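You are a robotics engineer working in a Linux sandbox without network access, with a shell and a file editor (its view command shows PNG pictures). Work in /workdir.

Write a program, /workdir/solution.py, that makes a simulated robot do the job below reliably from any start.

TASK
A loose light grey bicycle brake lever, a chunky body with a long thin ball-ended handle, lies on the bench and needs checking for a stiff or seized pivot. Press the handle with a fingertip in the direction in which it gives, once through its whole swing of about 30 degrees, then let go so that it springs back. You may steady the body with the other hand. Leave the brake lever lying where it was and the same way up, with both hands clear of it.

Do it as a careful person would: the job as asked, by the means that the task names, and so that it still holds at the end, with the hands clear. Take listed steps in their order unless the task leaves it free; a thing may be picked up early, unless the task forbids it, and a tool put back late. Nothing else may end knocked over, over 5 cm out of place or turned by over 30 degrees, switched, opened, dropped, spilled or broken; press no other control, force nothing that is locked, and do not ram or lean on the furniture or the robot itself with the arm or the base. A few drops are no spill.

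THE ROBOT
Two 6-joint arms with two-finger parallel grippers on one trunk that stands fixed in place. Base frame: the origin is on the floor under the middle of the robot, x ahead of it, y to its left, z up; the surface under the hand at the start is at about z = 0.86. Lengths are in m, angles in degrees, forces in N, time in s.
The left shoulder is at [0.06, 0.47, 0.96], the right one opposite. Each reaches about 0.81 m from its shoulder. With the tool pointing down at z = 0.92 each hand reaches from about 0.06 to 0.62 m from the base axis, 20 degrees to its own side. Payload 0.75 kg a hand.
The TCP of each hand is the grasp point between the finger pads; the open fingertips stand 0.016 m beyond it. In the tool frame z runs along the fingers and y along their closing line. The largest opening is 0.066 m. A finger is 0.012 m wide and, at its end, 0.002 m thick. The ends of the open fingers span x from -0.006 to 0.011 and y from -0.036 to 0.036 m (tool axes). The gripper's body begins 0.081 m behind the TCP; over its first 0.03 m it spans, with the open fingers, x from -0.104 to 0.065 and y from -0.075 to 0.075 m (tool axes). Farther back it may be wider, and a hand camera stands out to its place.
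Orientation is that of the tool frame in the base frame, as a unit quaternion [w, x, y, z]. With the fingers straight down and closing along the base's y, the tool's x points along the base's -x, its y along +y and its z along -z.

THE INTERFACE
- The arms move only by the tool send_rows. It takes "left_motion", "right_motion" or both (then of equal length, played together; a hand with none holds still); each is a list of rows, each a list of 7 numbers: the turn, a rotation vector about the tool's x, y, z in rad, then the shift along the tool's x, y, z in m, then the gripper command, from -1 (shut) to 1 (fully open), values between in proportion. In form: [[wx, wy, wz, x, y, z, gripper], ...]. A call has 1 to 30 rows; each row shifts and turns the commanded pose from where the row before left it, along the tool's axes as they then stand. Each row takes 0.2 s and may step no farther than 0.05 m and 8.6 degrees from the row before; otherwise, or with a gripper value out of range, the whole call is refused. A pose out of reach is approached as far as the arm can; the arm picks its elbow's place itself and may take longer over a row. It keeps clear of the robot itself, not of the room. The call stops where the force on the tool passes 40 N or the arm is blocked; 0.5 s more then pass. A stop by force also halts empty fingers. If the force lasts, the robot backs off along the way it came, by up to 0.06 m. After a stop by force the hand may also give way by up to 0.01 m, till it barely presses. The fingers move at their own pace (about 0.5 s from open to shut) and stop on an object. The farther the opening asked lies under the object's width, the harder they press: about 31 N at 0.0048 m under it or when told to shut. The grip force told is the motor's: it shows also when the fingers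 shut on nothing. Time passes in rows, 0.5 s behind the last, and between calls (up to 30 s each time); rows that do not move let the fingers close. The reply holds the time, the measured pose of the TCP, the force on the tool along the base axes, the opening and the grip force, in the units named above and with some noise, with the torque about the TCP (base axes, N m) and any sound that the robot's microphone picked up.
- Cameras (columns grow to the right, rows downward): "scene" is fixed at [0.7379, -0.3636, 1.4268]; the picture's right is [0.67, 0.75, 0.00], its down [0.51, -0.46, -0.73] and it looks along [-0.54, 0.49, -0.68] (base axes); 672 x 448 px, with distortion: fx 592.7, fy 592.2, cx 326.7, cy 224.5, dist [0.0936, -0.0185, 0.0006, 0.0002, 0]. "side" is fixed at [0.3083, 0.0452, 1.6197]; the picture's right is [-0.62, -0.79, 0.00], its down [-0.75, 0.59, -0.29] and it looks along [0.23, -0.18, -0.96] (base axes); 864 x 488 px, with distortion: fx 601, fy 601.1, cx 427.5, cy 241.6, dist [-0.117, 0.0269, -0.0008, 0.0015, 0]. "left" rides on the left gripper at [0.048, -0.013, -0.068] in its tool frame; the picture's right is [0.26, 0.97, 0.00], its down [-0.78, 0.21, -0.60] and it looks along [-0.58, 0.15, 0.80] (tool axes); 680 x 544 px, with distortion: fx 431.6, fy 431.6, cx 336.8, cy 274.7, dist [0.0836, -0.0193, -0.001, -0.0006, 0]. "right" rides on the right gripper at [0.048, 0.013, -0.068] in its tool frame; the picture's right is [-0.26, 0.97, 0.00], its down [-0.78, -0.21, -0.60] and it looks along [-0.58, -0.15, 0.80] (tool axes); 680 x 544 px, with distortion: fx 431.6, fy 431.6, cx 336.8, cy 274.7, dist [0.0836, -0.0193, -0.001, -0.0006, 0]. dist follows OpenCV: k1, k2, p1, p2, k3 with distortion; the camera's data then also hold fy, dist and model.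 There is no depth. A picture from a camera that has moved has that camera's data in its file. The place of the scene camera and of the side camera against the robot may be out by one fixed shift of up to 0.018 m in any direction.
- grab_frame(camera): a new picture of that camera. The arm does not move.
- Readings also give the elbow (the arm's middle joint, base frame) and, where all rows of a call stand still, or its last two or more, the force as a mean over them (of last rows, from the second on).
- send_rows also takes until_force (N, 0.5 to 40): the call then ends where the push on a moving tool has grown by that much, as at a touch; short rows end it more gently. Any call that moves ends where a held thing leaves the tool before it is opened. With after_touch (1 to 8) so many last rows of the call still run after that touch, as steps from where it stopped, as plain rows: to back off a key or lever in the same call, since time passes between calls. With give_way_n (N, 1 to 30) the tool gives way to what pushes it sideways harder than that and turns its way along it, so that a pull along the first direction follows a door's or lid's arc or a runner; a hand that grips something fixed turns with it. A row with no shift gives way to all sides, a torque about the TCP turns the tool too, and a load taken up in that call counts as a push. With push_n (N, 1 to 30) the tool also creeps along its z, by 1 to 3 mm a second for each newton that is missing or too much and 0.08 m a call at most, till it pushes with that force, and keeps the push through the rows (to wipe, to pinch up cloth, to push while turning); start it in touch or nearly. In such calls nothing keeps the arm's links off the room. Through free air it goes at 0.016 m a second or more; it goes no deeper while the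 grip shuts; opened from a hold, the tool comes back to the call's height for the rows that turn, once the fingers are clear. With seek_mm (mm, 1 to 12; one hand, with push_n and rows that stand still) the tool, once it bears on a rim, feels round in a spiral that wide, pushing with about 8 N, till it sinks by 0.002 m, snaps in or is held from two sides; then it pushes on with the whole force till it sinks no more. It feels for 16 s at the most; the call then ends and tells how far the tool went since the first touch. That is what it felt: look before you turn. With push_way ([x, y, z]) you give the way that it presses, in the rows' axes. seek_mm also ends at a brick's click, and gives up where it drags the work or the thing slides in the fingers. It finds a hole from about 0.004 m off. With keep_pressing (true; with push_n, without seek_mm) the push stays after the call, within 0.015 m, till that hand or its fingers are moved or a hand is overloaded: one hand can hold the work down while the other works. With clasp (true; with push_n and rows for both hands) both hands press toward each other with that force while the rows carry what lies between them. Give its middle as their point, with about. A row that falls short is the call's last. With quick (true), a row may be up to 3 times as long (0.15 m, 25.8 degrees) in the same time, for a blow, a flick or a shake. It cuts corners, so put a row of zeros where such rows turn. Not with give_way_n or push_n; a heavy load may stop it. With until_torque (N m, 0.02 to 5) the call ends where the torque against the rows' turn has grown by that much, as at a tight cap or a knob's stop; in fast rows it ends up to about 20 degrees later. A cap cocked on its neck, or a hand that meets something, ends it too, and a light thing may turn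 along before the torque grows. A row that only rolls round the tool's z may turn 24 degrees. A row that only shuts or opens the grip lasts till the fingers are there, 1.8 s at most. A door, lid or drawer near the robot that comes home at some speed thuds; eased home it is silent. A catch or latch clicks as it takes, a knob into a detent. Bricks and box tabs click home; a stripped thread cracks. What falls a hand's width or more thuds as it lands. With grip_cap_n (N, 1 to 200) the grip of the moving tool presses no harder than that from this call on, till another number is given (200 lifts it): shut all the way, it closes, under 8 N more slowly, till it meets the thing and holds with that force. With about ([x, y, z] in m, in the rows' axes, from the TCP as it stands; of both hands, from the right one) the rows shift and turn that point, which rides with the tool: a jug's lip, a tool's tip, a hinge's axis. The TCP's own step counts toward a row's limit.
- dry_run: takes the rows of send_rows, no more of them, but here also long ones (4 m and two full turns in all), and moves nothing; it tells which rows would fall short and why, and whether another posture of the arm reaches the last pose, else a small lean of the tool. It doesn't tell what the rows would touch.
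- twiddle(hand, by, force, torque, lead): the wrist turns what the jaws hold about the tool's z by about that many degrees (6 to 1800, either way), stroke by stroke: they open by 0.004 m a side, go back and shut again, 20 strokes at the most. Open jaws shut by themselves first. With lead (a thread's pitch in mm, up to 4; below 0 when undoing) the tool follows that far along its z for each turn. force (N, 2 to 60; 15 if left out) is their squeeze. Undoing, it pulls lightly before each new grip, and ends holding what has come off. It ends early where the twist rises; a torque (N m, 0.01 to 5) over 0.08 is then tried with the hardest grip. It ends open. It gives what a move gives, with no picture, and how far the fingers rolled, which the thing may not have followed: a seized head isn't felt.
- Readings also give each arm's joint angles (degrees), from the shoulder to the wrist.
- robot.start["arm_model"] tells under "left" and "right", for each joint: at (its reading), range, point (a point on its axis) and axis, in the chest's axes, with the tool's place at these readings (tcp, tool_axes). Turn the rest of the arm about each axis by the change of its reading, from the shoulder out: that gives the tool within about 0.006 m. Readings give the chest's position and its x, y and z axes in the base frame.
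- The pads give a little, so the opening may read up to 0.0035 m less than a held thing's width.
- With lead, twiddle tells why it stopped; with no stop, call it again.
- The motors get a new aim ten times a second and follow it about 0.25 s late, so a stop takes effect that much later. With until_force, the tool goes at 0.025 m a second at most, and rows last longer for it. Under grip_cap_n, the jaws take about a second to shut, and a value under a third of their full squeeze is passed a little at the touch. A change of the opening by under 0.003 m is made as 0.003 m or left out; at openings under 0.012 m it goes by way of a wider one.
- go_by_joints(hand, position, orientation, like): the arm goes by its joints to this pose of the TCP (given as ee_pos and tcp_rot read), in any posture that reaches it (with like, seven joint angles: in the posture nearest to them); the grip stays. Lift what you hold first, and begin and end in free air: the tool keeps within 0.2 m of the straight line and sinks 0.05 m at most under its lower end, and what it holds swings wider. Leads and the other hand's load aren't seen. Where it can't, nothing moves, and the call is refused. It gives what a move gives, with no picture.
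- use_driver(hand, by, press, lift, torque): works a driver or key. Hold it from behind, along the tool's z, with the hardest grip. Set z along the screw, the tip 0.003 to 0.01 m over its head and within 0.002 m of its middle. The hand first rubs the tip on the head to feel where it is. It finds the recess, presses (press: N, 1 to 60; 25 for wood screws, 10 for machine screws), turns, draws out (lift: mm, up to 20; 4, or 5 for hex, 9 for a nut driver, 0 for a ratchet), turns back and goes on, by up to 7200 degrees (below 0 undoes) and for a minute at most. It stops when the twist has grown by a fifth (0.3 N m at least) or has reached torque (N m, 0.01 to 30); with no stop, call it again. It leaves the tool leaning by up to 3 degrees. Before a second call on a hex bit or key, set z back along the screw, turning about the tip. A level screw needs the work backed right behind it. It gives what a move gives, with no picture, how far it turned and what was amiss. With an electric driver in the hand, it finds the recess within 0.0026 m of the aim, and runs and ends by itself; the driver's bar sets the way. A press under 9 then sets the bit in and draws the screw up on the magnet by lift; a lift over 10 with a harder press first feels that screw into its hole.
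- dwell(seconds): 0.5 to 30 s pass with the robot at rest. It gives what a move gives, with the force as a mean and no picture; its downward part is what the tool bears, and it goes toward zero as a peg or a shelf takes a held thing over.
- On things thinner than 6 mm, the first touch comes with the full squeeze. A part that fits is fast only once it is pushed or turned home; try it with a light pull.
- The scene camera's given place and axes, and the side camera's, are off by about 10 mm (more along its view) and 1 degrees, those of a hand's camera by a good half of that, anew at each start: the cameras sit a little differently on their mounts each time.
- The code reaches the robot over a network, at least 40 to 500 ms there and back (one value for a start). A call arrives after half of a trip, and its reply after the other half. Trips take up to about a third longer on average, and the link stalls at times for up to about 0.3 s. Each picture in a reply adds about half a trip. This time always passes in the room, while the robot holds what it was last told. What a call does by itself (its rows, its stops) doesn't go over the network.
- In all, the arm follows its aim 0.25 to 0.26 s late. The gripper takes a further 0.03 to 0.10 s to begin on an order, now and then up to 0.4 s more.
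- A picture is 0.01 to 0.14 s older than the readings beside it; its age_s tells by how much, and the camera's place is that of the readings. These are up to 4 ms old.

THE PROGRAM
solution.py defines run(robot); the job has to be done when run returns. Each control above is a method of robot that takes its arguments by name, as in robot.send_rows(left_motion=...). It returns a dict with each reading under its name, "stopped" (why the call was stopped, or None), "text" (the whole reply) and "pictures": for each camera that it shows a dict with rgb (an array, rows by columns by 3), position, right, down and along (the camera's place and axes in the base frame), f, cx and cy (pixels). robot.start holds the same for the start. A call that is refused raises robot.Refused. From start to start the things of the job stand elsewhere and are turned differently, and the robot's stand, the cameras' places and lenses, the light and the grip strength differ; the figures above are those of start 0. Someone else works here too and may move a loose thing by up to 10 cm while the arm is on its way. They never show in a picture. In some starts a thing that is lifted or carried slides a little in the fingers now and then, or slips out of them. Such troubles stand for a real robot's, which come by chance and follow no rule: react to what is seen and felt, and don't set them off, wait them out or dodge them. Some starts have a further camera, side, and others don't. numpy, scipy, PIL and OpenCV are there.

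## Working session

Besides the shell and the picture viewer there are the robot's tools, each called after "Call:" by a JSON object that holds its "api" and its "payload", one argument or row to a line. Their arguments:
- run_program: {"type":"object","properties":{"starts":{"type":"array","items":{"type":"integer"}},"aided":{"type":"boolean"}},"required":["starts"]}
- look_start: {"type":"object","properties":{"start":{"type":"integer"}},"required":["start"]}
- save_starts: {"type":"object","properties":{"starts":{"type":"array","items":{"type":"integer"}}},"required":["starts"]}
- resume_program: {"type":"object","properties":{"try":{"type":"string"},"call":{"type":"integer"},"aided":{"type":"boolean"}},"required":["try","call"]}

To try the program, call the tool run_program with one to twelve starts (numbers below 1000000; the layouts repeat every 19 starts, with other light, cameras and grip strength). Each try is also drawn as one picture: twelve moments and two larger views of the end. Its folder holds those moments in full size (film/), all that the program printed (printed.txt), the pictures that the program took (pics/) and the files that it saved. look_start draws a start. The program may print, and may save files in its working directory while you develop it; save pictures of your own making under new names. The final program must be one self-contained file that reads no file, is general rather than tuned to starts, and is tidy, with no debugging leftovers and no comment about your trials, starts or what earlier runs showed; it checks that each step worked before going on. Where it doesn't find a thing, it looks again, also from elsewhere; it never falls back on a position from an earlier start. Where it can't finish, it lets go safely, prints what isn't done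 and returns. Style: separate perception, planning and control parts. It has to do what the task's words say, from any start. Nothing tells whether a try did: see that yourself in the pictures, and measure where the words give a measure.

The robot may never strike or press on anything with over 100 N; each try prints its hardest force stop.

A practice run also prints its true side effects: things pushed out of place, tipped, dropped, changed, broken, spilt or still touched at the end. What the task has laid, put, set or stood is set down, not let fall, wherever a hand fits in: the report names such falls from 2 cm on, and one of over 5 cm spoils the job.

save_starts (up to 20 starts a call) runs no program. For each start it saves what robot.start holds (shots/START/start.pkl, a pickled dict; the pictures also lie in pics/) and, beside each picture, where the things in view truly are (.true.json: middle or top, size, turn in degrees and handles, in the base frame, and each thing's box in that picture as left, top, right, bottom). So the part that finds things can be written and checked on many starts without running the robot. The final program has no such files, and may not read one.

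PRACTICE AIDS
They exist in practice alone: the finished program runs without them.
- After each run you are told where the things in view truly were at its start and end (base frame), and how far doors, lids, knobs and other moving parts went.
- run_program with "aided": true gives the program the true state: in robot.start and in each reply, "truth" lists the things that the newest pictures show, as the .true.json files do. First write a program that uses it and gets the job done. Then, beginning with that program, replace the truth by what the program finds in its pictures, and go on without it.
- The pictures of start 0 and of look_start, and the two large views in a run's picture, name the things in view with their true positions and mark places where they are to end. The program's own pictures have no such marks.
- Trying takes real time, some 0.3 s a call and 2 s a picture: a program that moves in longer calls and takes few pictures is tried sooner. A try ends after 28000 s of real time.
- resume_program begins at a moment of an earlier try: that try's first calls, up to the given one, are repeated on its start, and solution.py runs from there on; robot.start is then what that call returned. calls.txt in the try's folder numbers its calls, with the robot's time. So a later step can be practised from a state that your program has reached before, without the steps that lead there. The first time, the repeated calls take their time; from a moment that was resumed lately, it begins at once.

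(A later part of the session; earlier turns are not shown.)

View /workdir/work/z.png

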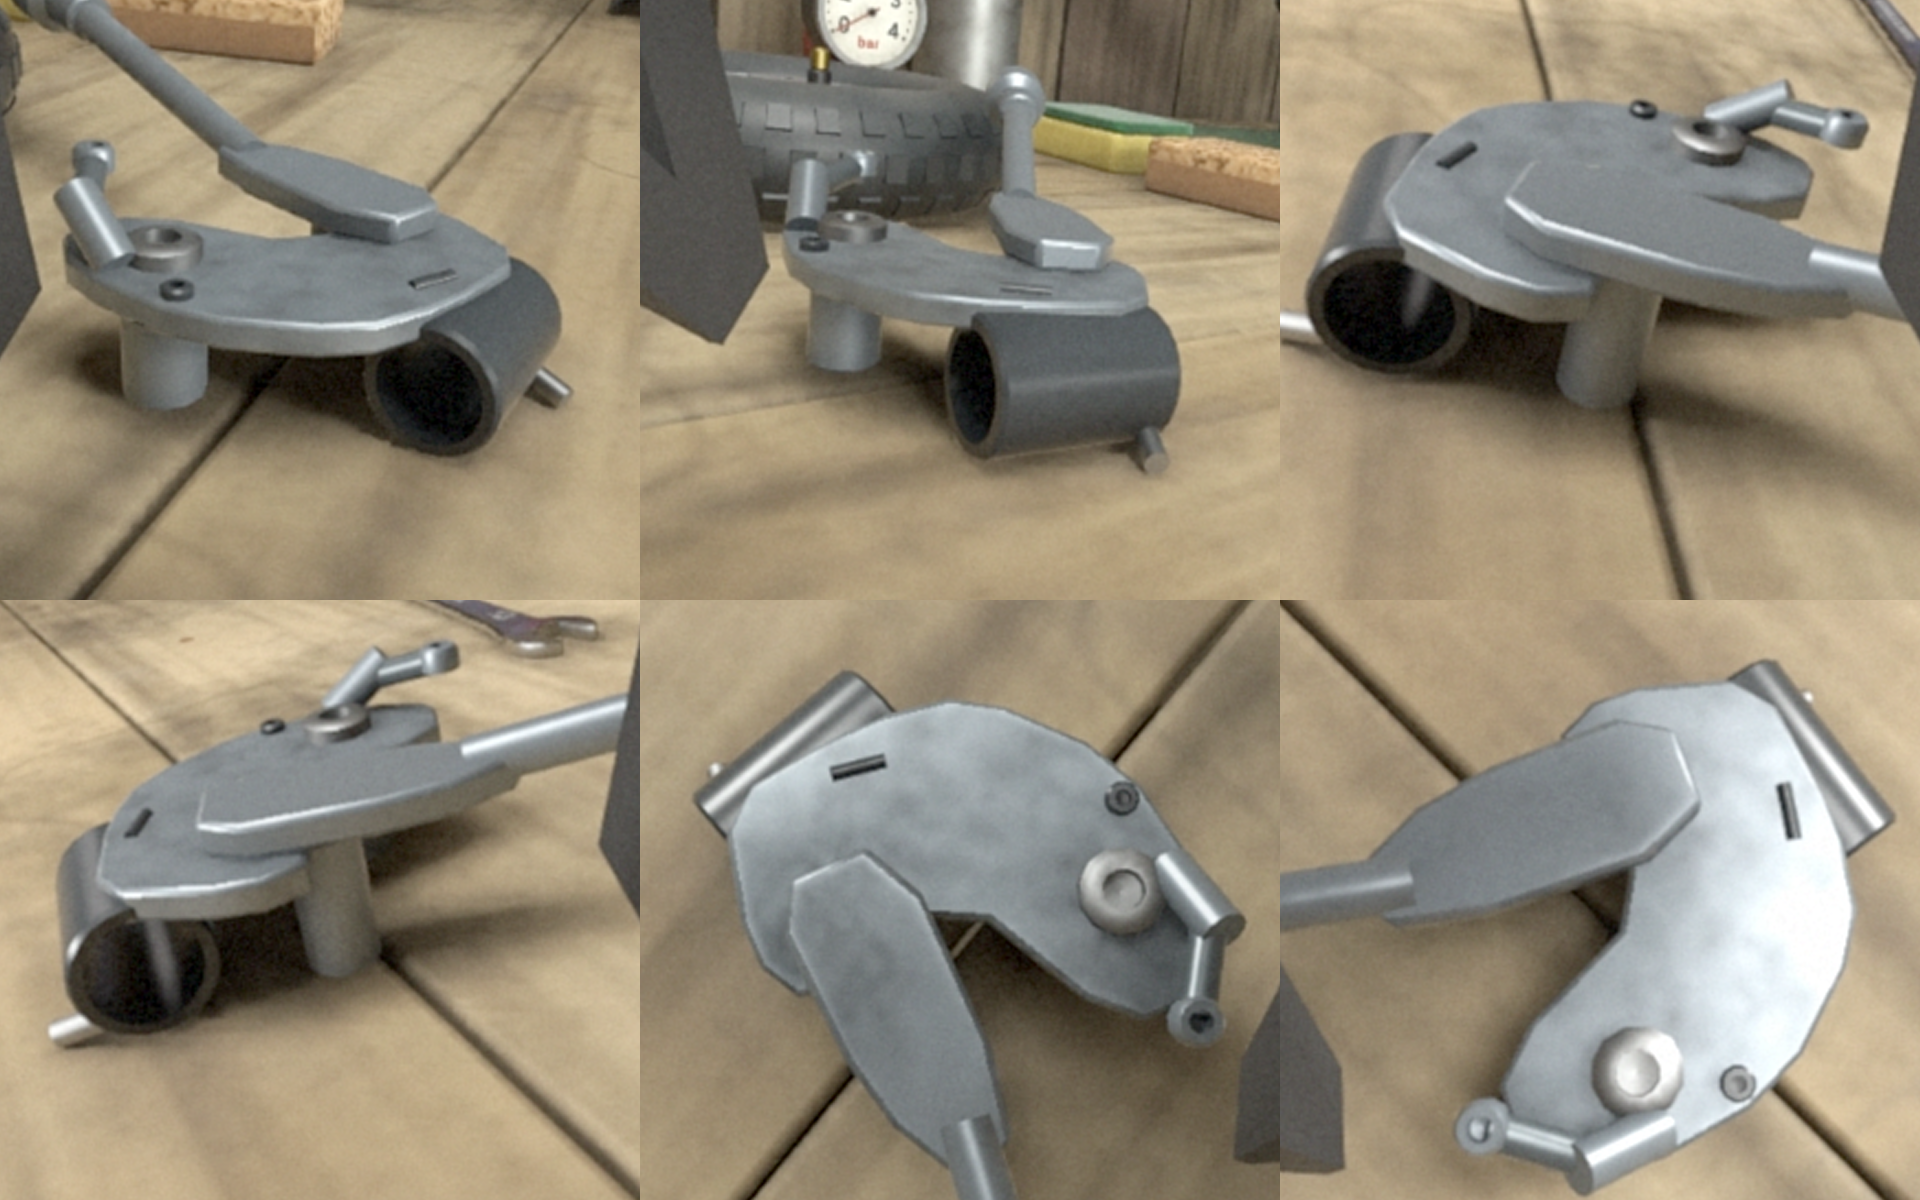

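```bash
cd /workdir; cat > work/geo.py <<'E'
import numpy as np, cv2, pickle
from scipy.spatial.transform import Rotation as Rot
np.set_printoptions(precision=4, suppress=True, linewidth=200)
class Cam:
    def __init__(s,p):
        s.rgb=p['rgb']; s.pos=np.array(p['position'],float)
        u,_,vt=np.linalg.svd(np.array([p['right'],p['down'],p['along']],float).T); s.R=u@vt
        s.K=np.array([[p['f'],0,p['cx']],[0,p.get('fy',p['f']),p['cy']],[0,0,1.]]); s.d=np.array(p.get('dist',np.zeros(5)),float)
    def proj_c(s,q):
        x=q[...,0]/q[...,2];y=q[...,1]/q[...,2];r2=np.minimum(x*x+y*y,1.6);k1,k2,p1,p2,k3=s.d
        g=1+r2*(k1+r2*(k2+r2*k3))
        return np.stack([(x*g+2*p1*x*y+p2*(r2+2*x*x))*s.K[0,0]+s.K[0,2],(y*g+p1*(r2+2*y*y)+2*p2*x*y)*s.K[1,1]+s.K[1,2]],-1)
    def proj(s,P): return s.proj_c((P-s.pos)@s.R)
    def ray(s,uv):
        n=cv2.undistortPoints(np.array(uv,float).reshape(-1,1,2),s.K,s.d).reshape(-1,2)
        return np.c_[n,np.ones(len(n))]@s.R.T
    def ortho(s,x0,x1,y0,y1,z,res,img=None):
        # picture: up = +x, left = +y
        X,Y=np.meshgrid(np.arange(x1,x0,-res),np.arange(y1,y0,-res),indexing='ij')
        P=np.stack([X,Y,X*0+z],-1); uv=s.proj(P).astype(np.float32); uv[((P-s.pos)@s.R[:,2])<0.01]=-10
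        return cv2.remap(s.rgb if img is None else img,uv[...,0],uv[...,1],cv2.INTER_CUBIC)
E
cat > work/sfm.py <<'E'
from geo import *
from scipy.optimize import least_squares
from scipy.sparse import lil_matrix
L=pickle.load(open('../runs/003_start4/log.pkl','rb'))
cams=[Cam(r['pictures'][c]) for t,c,r,l in L if c in('left','right')]
names=[f'{i}{c[0]}' for i,(t,c,r,l) in enumerate(L) if c in('left','right')]
x0,x1,y0,y1,res=0.22,0.62,-0.25,0.25,0.0006
sift=cv2.SIFT_create(contrastThreshold=0.008); F=[]
for c in cams:
    o=c.ortho(x0,x1,y0,y1,0.86,res); of=cv2.GaussianBlur(o.astype(np.float32),(0,0),1.5)
    wood=((of[...,0]-of[...,2])/(of.sum(2)+10)>0.08)&(of.sum(2)>120)
    wood=cv2.morphologyEx(wood.astype(np.uint8),cv2.MORPH_CLOSE,np.ones((11,11)))
    m=cv2.erode(wood,np.ones((21,21)))
    g=cv2.cvtColor(o,cv2.COLOR_RGB2GRAY).astype(np.float32); g=cv2.GaussianBlur(g,(0,0),1.0)
    w=wood.astype(np.float32); g=np.clip(128+400*(g/(cv2.GaussianBlur(g*w,(0,0),15)/(cv2.GaussianBlur(w,(0,0),15)+1e-3)+1)-1),0,255).astype(np.uint8)
    k,d=sift.detectAndCompute(g,m); p=np.array([a.pt for a in k])
    P=np.c_[x1-p[:,1]*res,y1-p[:,0]*res,np.full(len(p),.86)]
    F.append((P,d,c.proj(P)))
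M=[]
for i in range(len(cams)):
    row=[]
    for j in range(i):
        ms=cv2.BFMatcher().knnMatch(F[i][1],F[j][1],k=2)
        g=np.array([(a.queryIdx,a.trainIdx) for a,b in ms if a.distance<0.8*b.distance and np.linalg.norm(F[i][0][a.queryIdx]-F[j][0][a.trainIdx])<0.06])
        n=0
        if len(g)>10:
            H,inl=cv2.findHomography(F[i][0][g[:,0],:2]*1e3,F[j][0][g[:,1],:2]*1e3,cv2.RANSAC,1.0)
            if H is not None and inl.sum()>=12:
                g=g[inl[:,0]>0][:60]; n=len(g); M.append((i,j,F[i][2][g[:,0]],F[j][2][g[:,1]]))
        row.append(n)
    print(names[i],len(F[i][0]),row)
nrm=lambda c,uv:np.c_[cv2.undistortPoints(uv.reshape(-1,1,2),c.K,c.d).reshape(-1,2),np.ones(len(uv))]
M=[(i,j,nrm(cams[i],a),nrm(cams[j],b)) for i,j,a,b in M]
def poses(x): x=x.reshape(-1,6); return [(c.pos+v[:3],Rot.from_rotvec(v[3:]).as_matrix()@c.R) for c,v in zip(cams,x)]
def res_(x):
    ps=poses(x); r=[]
    for i,j,a,b in M:
        for (i_,j_,a_,b_) in((i,j,a,b),(j,i,b,a)):
            d=a_@ps[i_][1].T; P=ps[i_][0]+d*((0.86-ps[i_][0][2])/d[:,2])[:,None]
            q=(P-ps[j_][0])@ps[j_][1]; r.append(((q[:,:2]/q[:,2:]-b_[:,:2])*431/2).ravel())
    r.append((x.reshape(-1,6)/[.02,.02,.02,.2,.2,.2]).ravel())
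    return np.concatenate(r)
s=least_squares(res_,np.zeros(6*len(cams)),loss='soft_l1',x_scale=0.01,max_nfev=30)
print(np.median(abs(s.fun))*2)
for n,v in zip(names,s.x.reshape(-1,6)): print(n,(v[:3]*1e3).round(1),np.degrees(v[3:]).round(1))
for c,(p,R) in zip(cams,poses(s.x)): c.pos0,c.R0=c.pos,c.R; c.pos,c.R=p,R
pickle.dump((names,cams),open('sfm.pkl','wb'))
E
cd work; time python3 sfm.py
```

```text
0l 2132 []
1l 1485 [54]
2l 1678 [25, 0]
3l 1536 [0, 0, 21]
4l 2352 [31, 0, 55, 49]
5l 1115 [18, 0, 28, 13, 37]
6l 1943 [40, 12, 26, 0, 60, 60]
7l 1867 [34, 12, 38, 60, 60, 20, 58]
8l 1446 [43, 60, 12, 0, 0, 12, 0, 13]
9l 2011 [29, 27, 13, 0, 12, 24, 25, 0, 31]
10l 1486 [24, 30, 25, 0, 12, 31, 38, 0, 30, 60]
11l 1272 [0, 0, 35, 0, 17, 15, 23, 0, 0, 0, 24]
12l 1387 [16, 24, 17, 0, 15, 19, 12, 12, 39, 0, 18, 41]
14r 2496 [26, 0, 15, 41, 60, 23, 48, 60, 0, 0, 0, 14, 0]
15r 1496 [0, 0, 0, 0, 45, 12, 23, 43, 0, 0, 0, 16, 0, 60]
16r 2075 [14, 13, 39, 18, 48, 26, 23, 45, 0, 0, 14, 19, 17, 33, 14]
17r 2215 [54, 20, 23, 23, 22, 52, 60, 20, 15, 17, 36, 24, 35, 25, 0, 29]
18r 1065 [20, 0, 15, 0, 28, 60, 54, 15, 0, 17, 18, 0, 18, 16, 0, 17, 32]
19r 2357 [38, 16, 28, 16, 43, 60, 60, 30, 15, 46, 27, 14, 12, 27, 15, 24, 41, 60]
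20r 1775 [34, 16, 28, 18, 30, 27, 45, 35, 16, 0, 21, 21, 23, 32, 25, 33, 60, 27, 21]
21r 1330 [0, 0, 0, 0, 46, 0, 23, 39, 0, 0, 0, 14, 0, 60, 60, 20, 0, 0, 12, 13]
22r 1711 [0, 0, 0, 0, 28, 17, 33, 26, 0, 0, 0, 12, 12, 57, 49, 0, 0, 21, 25, 0, 60]
23r 1279 [0, 0, 0, 0, 33, 13, 17, 19, 0, 0, 0, 0, 0, 46, 25, 0, 0, 16, 24, 0, 34, 60]
24r 1672 [0, 0, 0, 0, 0, 0, 0, 0, 0, 0, 0, 33, 22, 19, 19, 0, 0, 0, 0, 0, 0, 0, 0]
25r 1333 [0, 0, 0, 0, 0, 0, 0, 0, 0, 0, 0, 13, 17, 19, 20, 0, 0, 14, 0, 0, 28, 21, 22, 0]
0.44498452619821827
0l [-4.1 -2.9  0.6] [-0.3 -3.3 -1. ]
1l [-5.7 -5.   2.2] [-0.3 -3.2 -1.9]
2l [-3.4 -4.3  0.6] [-0.3 -3.4 -1.2]
3l [-3.9 -5.1  3.5] [-0.1 -3.3 -1.5]
4l [-2.6 -3.1  4.3] [ 0.3 -3.4 -1. ]
5l [-4.1 -0.8  5.1] [ 0.9 -3.2 -1.1]
6l [-3.9  1.4  4.9] [ 1.  -3.4 -0.4]
7l [-3.  -4.4  4.1] [ 0.2 -3.4 -1.2]
8l [-6.  -4.7  2.2] [-0.2 -3.2 -1.8]
9l [-6.4 -1.7  1.7] [ 0.  -3.  -1.9]
10l [-6.8 -0.4  0.6] [ 0.5 -3.1 -1.4]
11l [-5.6 -8.   4.5] [-0.6 -2.6 -2.4]
12l [-9.4 -7.1  3.6] [-0.5 -2.4 -2.8]
14r [5.5 5.5 0.2] [ 1.8  2.8 -2.9]
15r [5.7 5.1 0.4] [ 2.2  3.2 -2.9]
16r [6.6 2.6 1.1] [ 2.6  2.8 -2.8]
17r [ 5.4  1.3 -0. ] [ 2.5  2.2 -2.8]
18r [ 4.4  1.8 -2.2] [ 2.1  2.  -3.1]
19r [ 3.4  2.1 -2.2] [ 2.3  1.8 -2.8]
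20r [6.2 1.6 0.7] [ 2.6  2.4 -2.8]
21r [5.5 5.4 0.3] [ 2.   3.2 -3. ]
22r [ 3.7  6.5 -1.6] [ 1.5  3.1 -3.1]
23r [5.3 7.2 0.8] [ 1.3  3.5 -2.8]
24r [ 6.3  2.6 -0.5] [ 2.8  2.5 -2.7]
25r [7.  4.3 0.6] [ 2.3  3.4 -2.8]
real	0m28.700s
user	0m39.879s
sys	0m0.718s
```

```bash
cd /workdir/work; cat > o1.py <<'E'
from geo import *
names,cams=pickle.load(open('sfm.pkl','rb'))
C=dict(zip(names,cams))
# plane sweep on plate top
for nm,(a,b,c,d) in {'slot':(.348,.372,-.015,.012),'screw':(.388,.41,.022,.04),'washer':(.398,.418,.008,.028),'root':(.362,.385,-.025,0.0)}.items():
    sc=[]
    zs=np.arange(.878,.908,.001)
    for z in zs:
        I=[cv2.cvtColor(C[n].ortho(a,b,c,d,z,.0004),cv2.COLOR_RGB2GRAY).astype(np.float32) for n in ['2l','3l','4l','7l','16r','17r','20r','0l','14r']]
        I=[cv2.GaussianBlur(i,(0,0),1)-cv2.GaussianBlur(i,(0,0),4) for i in I]; I=[i/i.std() for i in I]
        sc.append(np.mean(I,0).std())
    print(nm,zs[np.argmax(sc)],np.round(sc,2))
def grid(o,x0,x1,y0,y1,res):
    o=np.ascontiguousarray(o[...,::-1]); ov=o.copy()
    for x in np.arange(np.ceil(x0*100),x1*100):
        v=int(round((x1-x/100)/res)); cv2.line(ov,(0,v),(o.shape[1],v),(0,255,255),1); cv2.putText(o,str(int(x*10-380)),(2,v-2),0,.45,(0,0,255),1)
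    for y in np.arange(np.ceil(y0*100),y1*100):
        u=int(round((y1-y/100)/res)); cv2.line(ov,(u,0),(u,o.shape[0]),(0,255,255),1); cv2.putText(o,str(int(y*10)),(u+2,12),0,.45,(0,0,255),1)
    return cv2.addWeighted(o,.75,ov,.25,0)
box=(.32,.45,-.06,.05)
cv2.imwrite('z.png',np.hstack([grid(C[n].ortho(*box,z,.000125),*box,.000125) for n,z in(('5l',.89),('18r',.89))]))
E
python3 o1.py
```

```text
slot 0.888 [0.26 0.27 0.28 0.31 0.36 0.42 0.52 0.64 0.76 0.84 0.88 0.84 0.72 0.59 0.51 0.53 0.61 0.68 0.68 0.61 0.51 0.44 0.41 0.38 0.35 0.33 0.32 0.31 0.31 0.31 0.31]
screw 0.89 [0.31 0.28 0.31 0.34 0.35 0.38 0.44 0.5  0.58 0.68 0.78 0.83 0.84 0.81 0.76 0.72 0.62 0.51 0.42 0.37 0.34 0.33 0.31 0.3  0.29 0.28 0.28 0.28 0.27 0.26 0.27]
washer 0.891 [0.33 0.31 0.34 0.33 0.37 0.41 0.44 0.49 0.54 0.6  0.67 0.75 0.81 0.84 0.83 0.77 0.65 0.59 0.58 0.58 0.59 0.57 0.5  0.44 0.39 0.34 0.3  0.29 0.3  0.31 0.31]
root 0.895 [0.34 0.33 0.32 0.32 0.33 0.33 0.33 0.32 0.32 0.34 0.36 0.4  0.43 0.48 0.57 0.68 0.78 0.84 0.81 0.71 0.58 0.47 0.41 0.36 0.32 0.3  0.28 0.29 0.31 0.32 0.32]
```

View /workdir/work/z.png

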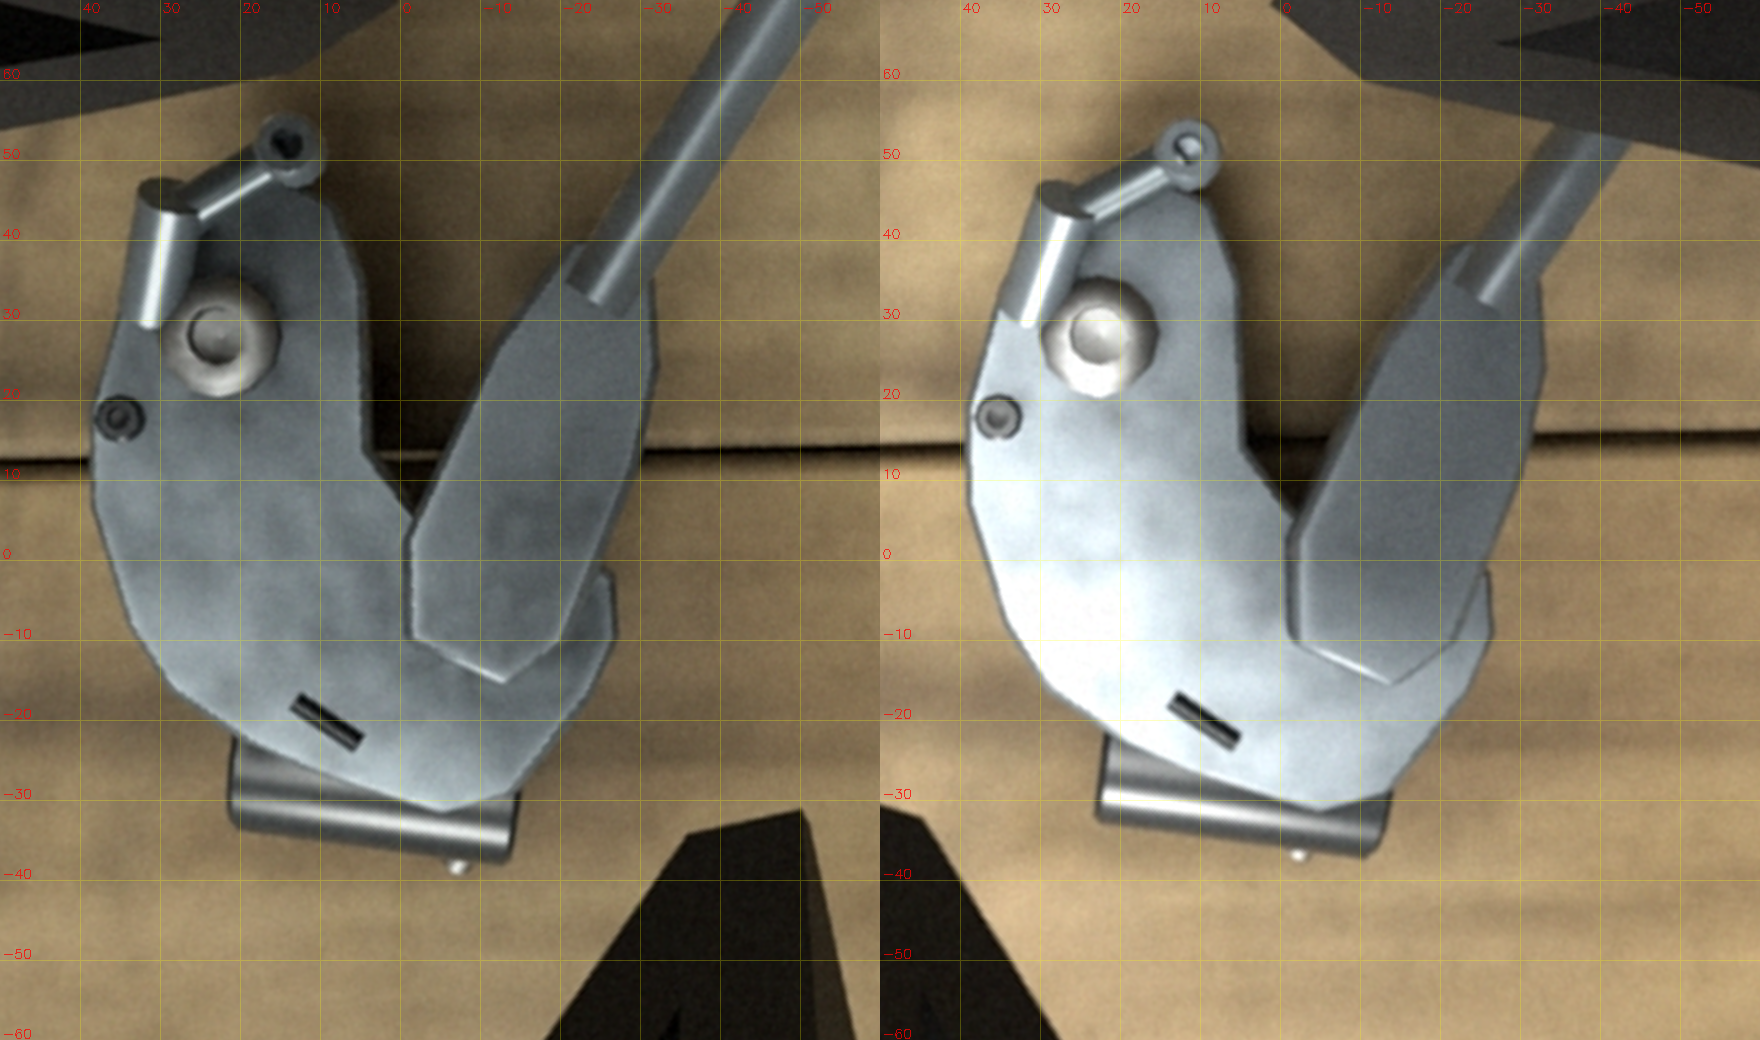

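```bash
cd /workdir/work; cat > fitm.py <<'E'
from geo import *
from scipy.optimize import least_squares
names,cams=pickle.load(open('sfm.pkl','rb'))
# gauge coordinates, mm, relative to (0.38,0,0.86)
P0=dict(
 plate=np.array([(-31,-5),(-29,-13.5),(-16.5,-23),(-9,-27),(-1,-26.5),(6,-2),(14,5),(35,5.3),(44.5,8.5),(47.5,17),(42,28),(30,35),(18,38.3),(7,38.5),(-8,34),(-15.5,29),(-23.5,17)],float),
 pz=np.array([22.,28]),
 root=np.array([(-15,-13),(-9.5,-1),(3,-0.8),(27,-12),(39,-21.5),(35,-31),(25,-32),(10,-29),(-10,-20)],float),
 rootz=np.array([29.,35,0.06]),
 tube=np.array([-24,23,12.5,-28,-14,12.5,12.5]),
 post1=np.array([28,23,7.]),post2=np.array([4,-15,6.5]),
 adj1=np.array([30,31,31,44,28,40,3.8]),adj2=np.array([43,27,39,50,13,40,2.7]),eye=np.array([50,12.5,37,42,4.3]),
 bolt=np.array([-38,-9,4,-46,-10,2,2.2]),
 rod=np.array([33,-24,34,150,-98,48]),rr=np.array([4.3,6,10,7]),rs=np.array([26.,16,4]),
 washer=np.array([28,23,7.3,31]))
def ring(c,a,r,n=20):
    a=a/np.linalg.norm(a); u=np.cross(a,[0,0,1.] if abs(a[2])<.9 else [1.,0,0]); u/=np.linalg.norm(u); v=np.cross(a,u)
    t=np.arange(n)*2*np.pi/n; return c+r*(np.cos(t)[:,None]*u+np.sin(t)[:,None]*v)
def cyl(a,b,r,r2=None): a=np.array(a,float);b=np.array(b,float); return np.vstack([ring(a,b-a,r),ring(b,b-a,r if r2 is None else r2)])
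def prism(o,z0,z1): return np.vstack([np.c_[o,np.broadcast_to(z0,len(o))],np.c_[o,np.broadcast_to(z1,len(o))]])
def parts(P):
    o=P['plate']; z=P['pz']
    out=[prism(o[[0,1,2,3,4,5,6,14,15,16]],*z),prism(o[6:15],*z),prism(o[[5,6,13,14]],*z)]
    t=P['tube']; out.append(cyl(t[:3],t[3:6],t[6]))
    for k in('post1','post2'): t=P[k]; out.append(cyl([*t[:2],0.5],[*t[:2],z[0]+1],t[2]))
    for k in('adj1','adj2','bolt'): t=P[k]; out.append(cyl(t[:3],t[3:6],t[6]))
    t=P['eye']; out.append(cyl([*t[:2],t[2]],[*t[:2],t[3]],t[4]))
    t=P['washer']; out.append(cyl([*t[:2],z[1]],[*t[:2],t[3]],t[2]))
    o=P['root']; s=(o@[.85,-.52])*P['rootz'][2]; out.append(prism(o,P['rootz'][0]+s,P['rootz'][1]+s))
    a,b=P['rod'][:3],P['rod'][3:]; d=(b-a)/np.linalg.norm(b-a); r=P['rr']; s=P['rs']
    out+=[cyl(a,b-d*s[0],r[0]),cyl(b-d*s[0],b-d*s[1],r[1]),np.vstack([cyl(b-d*s[1],b-d*s[2],r[2]),ring(b,d,r[3])])]
    return [p/1e3+[.38,0,.86] for p in out]
def wood(rgb):
    f=cv2.GaussianBlur(rgb.astype(np.float32),(0,0),0.8); return np.log((f[...,0]+4)/(f[...,2]+4))
def contour(c,ps):
    V=np.vstack(ps); uv=c.proj(V); H=[]; k=0; mask=np.zeros(c.rgb.shape[:2],np.uint8)
    for p in ps:
        h=cv2.convexHull(uv[k:k+len(p)].astype(np.float32),returnPoints=False).ravel()+k; H.append(h); k+=len(p)
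        cv2.fillConvexPoly(mask,np.round(uv[h]*16).astype(np.int32),1,8,4)
    S=[]
    for h in H:
        for i,j in zip(h,np.roll(h,-1)):
            e=uv[j]-uv[i]; l=np.linalg.norm(e)
            if l<1 or l>2000: continue
            n=max(1,int(l/3))
            for t in (np.arange(n)+.5)/n: S.append((i,j,t,e[1]/l,-e[0]/l))
    S=np.array(S); i,j,t,n=S[:,0].astype(int),S[:,1].astype(int),S[:,2:3],S[:,3:]
    p=c.proj(V[i]*(1-t)+V[j]*t); ok=(p>8).all(1)&(p<np.array(mask.shape[::-1])-8).all(1)
    for d in (2,4):
        q=np.clip(np.round(p+d*n).astype(int),0,np.array(mask.shape[::-1])-1); ok&=mask[q[:,1],q[:,0]]==0
    return i[ok],j[ok],t[ok],n[ok],p[ok]
def match(c,p,n,rng):
    s=np.arange(-rng-5,rng+5.1,.5); q=(p[:,None]+s[None,:,None]*n[:,None]).astype(np.float32)
    w=cv2.remap(c.w,q[...,0],q[...,1],cv2.INTER_LINEAR); g=cv2.remap(c.g,q[...,0],q[...,1],cv2.INTER_LINEAR)
    pw=np.clip((w-0.1)/0.25,0,1); m=len(s)
    sc=np.stack([pw[:,k+3:k+10].mean(1)-pw[:,k-9:k-2].mean(1) for k in range(10,m-10)],1)
    gr=np.stack([np.linalg.norm(g[:,k+1]-g[:,k-1],axis=1) for k in range(10,m-10)],1)
    tot=np.clip(sc,0,1)*(gr/(gr.max(1,keepdims=True)+1e-6))
    k=tot.argmax(1); return s[10:m-10][k],sc[np.arange(len(k)),k]>0.5
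if __name__=='__main__':
    for c in cams: c.w=wood(c.rgb); c.g=cv2.GaussianBlur(c.rgb.astype(np.float32),(0,0),.7)
    keys=list(P0); x0=np.concatenate([P0[k].ravel() for k in keys])
    def un(x):
        P={};i=0
        for k in keys: P[k]=x[i:i+P0[k].size].reshape(P0[k].shape); i+=P0[k].size
        return P
    x=x0.copy(); sig=np.concatenate([np.full(P0[k].size,{'rod':10,'plate':1.,'root':1.,'rs':4}.get(k,2.5)) for k in keys])
    for it,rng in enumerate([20,16,12,10,8,6,5,4,3,3]):
        ps=parts(un(x)); D=[]
        for c in cams:
            i,j,t,n,p=contour(c,ps); d,ok=match(c,p,n,rng); D.append((i[ok],j[ok],t[ok],n[ok],p[ok]+d[ok,None]*n[ok]))
        def res(x):
            V=np.vstack(parts(un(x)))
            return np.concatenate([((c.proj(V[i]*(1-t)+V[j]*t)-q)*n).sum(1) for c,(i,j,t,n,q) in zip(cams,D)]+[(x-x0)/sig*2])
        s=least_squares(res,x,loss='cauchy',f_scale=max(1,rng/4),max_nfev=4); x=s.x; print(it,len(s.fun),np.median(abs(s.fun)))
    P=un(x); pickle.dump(P,open('model.pkl','wb'))
    for k in P: print(k,P[k].round(1).tolist() if k!='rootz' else P[k])
    ims=[]
    for nm in['0l','6l','10l','17r','20r','22r']:
        c=cams[names.index(nm)]; im=c.rgb[...,::-1].copy()
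        for p in contour(c,parts(P))[4]: cv2.circle(im,tuple(np.round(p*16).astype(int)),10,(0,255,0),-1,16,4)
        ims.append(im[:,40:640])
    cv2.imwrite('z.png',np.vstack([np.hstack(ims[:3]),np.hstack(ims[3:])]))
E
time python3 fitm.py
```

```text
0 8130 1.0048235359031668
1 8115 0.5775119608201162
2 8015 0.5106705695782052
3 8015 0.5029319972631424
4 8052 0.4966581122810958
5 7887 0.49167244006809463
6 7960 0.4918900079347125
7 7666 0.4940676515274385
8 5726 0.50001803081181
9 3565 0.5000000000000041
plate [[-31.0, -5.0], [-29.4, -14.1], [-17.0, -23.8], [-9.1, -27.2], [-1.3, -26.6], [69.6, 39.6], [41.1, 6.2], [34.9, 4.5], [44.2, 8.3], [8.0, -69.1], [32.7, 50.3], [52.5, 35.7], [-330.3, 44.0], [5.5, 39.0], [-8.1, 34.9], [-16.8, 29.0], [-24.3, 17.1]]
pz [23.1, 28.4]
root [[-14.7, -12.9], [-9.5, -1.0], [2.9, -0.9], [25.8, -10.9], [39.4, -21.1], [35.0, -30.9], [24.7, -31.5], [11.9, -28.9], [-9.2, -20.8]]
rootz [29.8404 35.1333  0.0117]
tube [-25.8, 22.2, 13.7, -30.9, -14.5, 14.0, 12.1]
post1 [27.9, 22.6, 7.8]
post2 [5.1, -14.8, 5.7]
adj1 [30.4, 30.3, 30.7, 44.3, 26.5, 39.7, 3.1]
adj2 [43.4, 26.5, 36.0, 49.8, 9.1, 42.1, 2.9]
eye [48.9, 11.8, 39.0, 43.3, 3.9]
bolt [-38.3, -9.4, 5.6, -47.6, -4.9, 3.3, 0.9]
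rod [32.3, -23.9, 34.1, 138.4, -91.7, 55.4]
rr [4.5, 9.6, 9.1, 7.6]
rs [25.5, 17.3, 4.7]
washer [18.5, 45.6, -17.0, 31.4]
real	0m11.430s
user	0m15.180s
sys	0m0.384s
```

View /workdir/work/z.png

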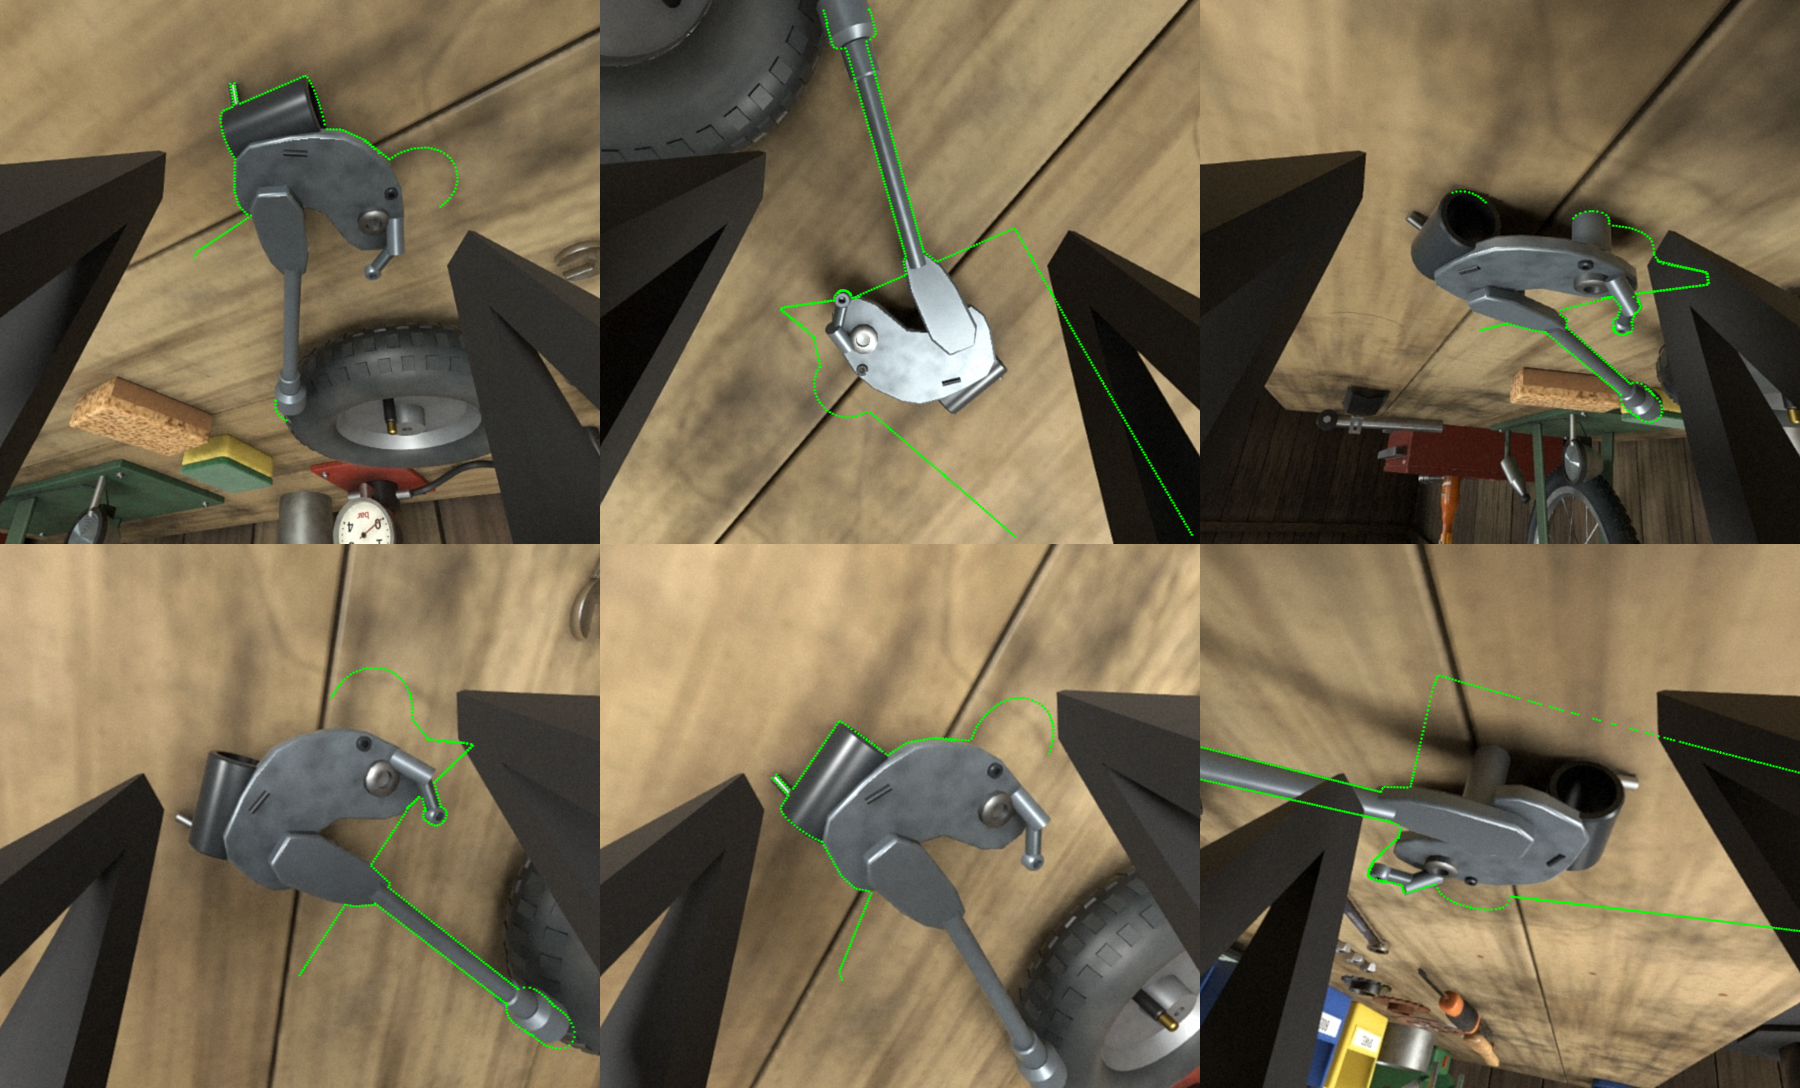

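```bash
cd /workdir/work; python3 - <<'E'
s=open('fitm.py').read()
s=s.replace("""        s=least_squares(res,x,loss='cauchy',f_scale=max(1,rng/4),max_nfev=4); x=s.x; print(it,len(s.fun),np.median(abs(s.fun)))""",
"""        r=res(x); w=1/np.sqrt(1+(r/max(1,rng/4))**2); w[-len(x):]=1
        J=np.stack([(res(x+1e-3*e)-r)/1e-3 for e in np.eye(len(x))],1); x=x-np.linalg.lstsq(J*w[:,None],r*w,rcond=None)[0]; print(it,len(r),np.median(abs(r)))""")
s=s.replace("rod=np.array([33,-24,34,150,-98,48]),rr=np.array([4.3,6,10,7]),rs=np.array([26.,16,4])","rod=np.array([33,-24,34,134,-89,55]),rr=np.array([4.3,6,9.5,6]),rs=np.array([33.,19,4])")
s=s.replace("[20,16,12,10,8,6,5,4,3,3]","[10,10,8,8,6,6,5,4,4,3,3,3,3]").replace("'rod':10","'rod':5").replace("get(k,2.5)","get(k,1.0)").replace("/sig*2","/sig*3")
s=s.replace("['0l','6l','10l','17r','20r','22r']","['0l','6l','10l','17r','16r','22r']")
open('fitm.py','w').write(s)
E
time python3 fitm.py
```

```text
0 7936 1.500000000000013
1 8065 0.5000000000000118
2 7979 0.5000000000000018
3 7958 0.500000000000002
4 7907 0.5000000000000014
5 7850 0.500000000000003
6 7821 0.500000000000002
7 7780 0.5000000000000006
8 7769 0.49999999999999756
9 7712 0.500000000000002
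10 7729 0.4999999999999988
11 7713 0.49999999999999956
12 7721 0.4999999999999981
plate [[-31.0, -5.0], [-29.5, -14.0], [-16.9, -23.7], [-9.1, -27.2], [-1.5, -26.6], [6.1, -2.1], [12.6, 4.5], [35.0, 5.2], [44.8, 8.8], [49.5, 17.9], [43.6, 29.0], [30.8, 36.1], [18.2, 39.3], [7.2, 39.2], [-8.3, 34.4], [-16.4, 29.2], [-24.0, 17.3]]
pz [22.9, 28.6]
root [[-14.7, -12.9], [-9.5, -1.0], [3.0, -0.7], [27.1, -12.3], [39.3, -21.1], [34.9, -30.7], [24.8, -31.5], [10.3, -28.4], [-9.8, -20.3]]
rootz [29.7945 35.2935  0.0121]
tube [-25.7, 22.2, 13.7, -30.7, -14.5, 13.9, 12.2]
post1 [27.8, 22.7, 7.6]
post2 [4.9, -14.9, 5.6]
adj1 [31.4, 31.4, 30.1, 43.9, 26.0, 39.8, 3.9]
adj2 [41.8, 25.9, 37.2, 49.1, 12.5, 40.4, 2.9]
eye [48.9, 11.8, 38.8, 43.3, 3.8]
bolt [-38.2, -8.9, 5.2, -45.1, -6.5, 3.8, 1.0]
rod [32.5, -24.0, 34.1, 133.4, -88.4, 54.4]
rr [4.5, 6.7, 9.6, 6.0]
rs [34.2, 19.1, 3.3]
washer [28.3, 22.7, 7.7, 31.9]
real	0m6.450s
user	0m7.929s
sys	0m0.228s
```

View /workdir/work/z.png

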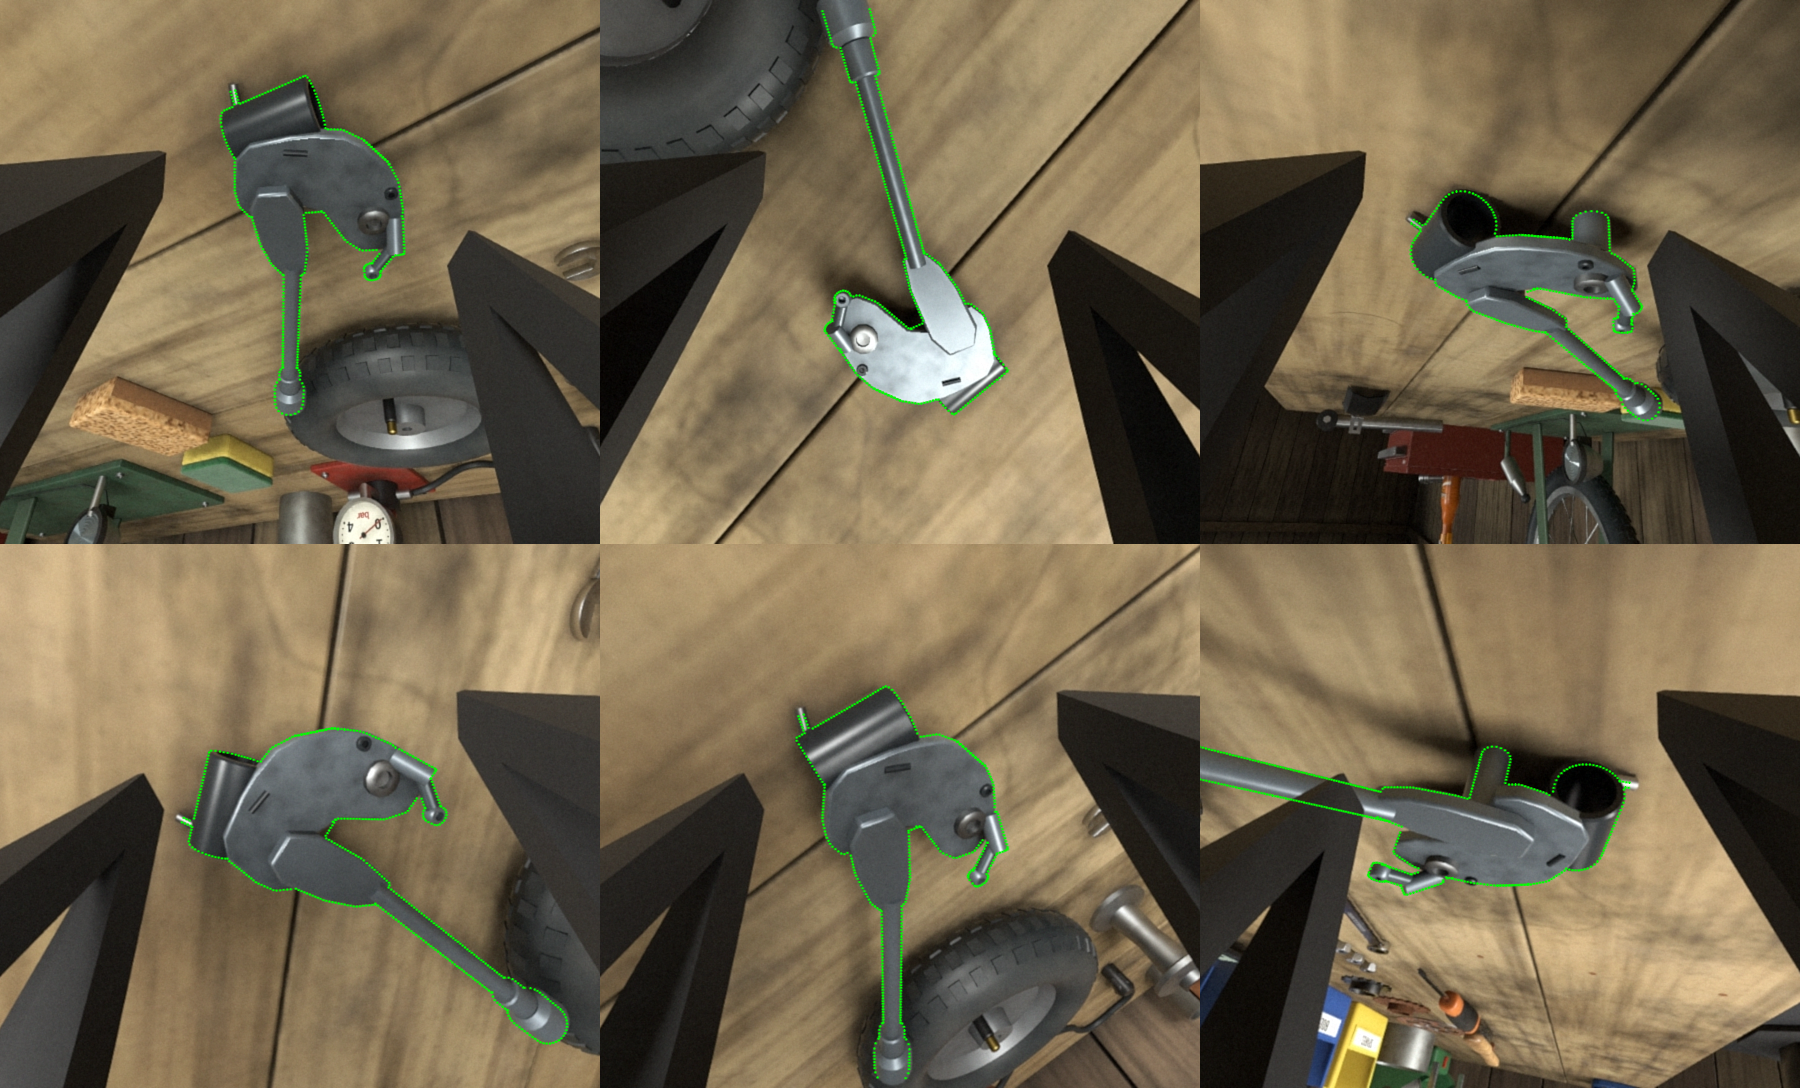

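```bash
cd /workdir/work; python3 - <<'E'
from geo import *
ims=[]
for h in('left','right'):
    acc=[]
    for i in range(19):
        s=pickle.load(open(f'../shots/{i}/start.pkl','rb'))
        acc.append(s['pictures'][h]['rgb'])
    g=lambda a:(255*(a/255.)**0.55).astype(np.uint8)[...,::-1]
    ims.append(np.hstack([cv2.resize(g(acc[k]),(476,381),interpolation=cv2.INTER_AREA) for k in(1,5,8,9)]))
    ims.append(np.hstack([cv2.resize(g(acc[k]),(476,381),interpolation=cv2.INTER_AREA) for k in(11,13,16,17)]))
cv2.imwrite('z.png',np.vstack(ims))
E
```

```text
(no output)
```

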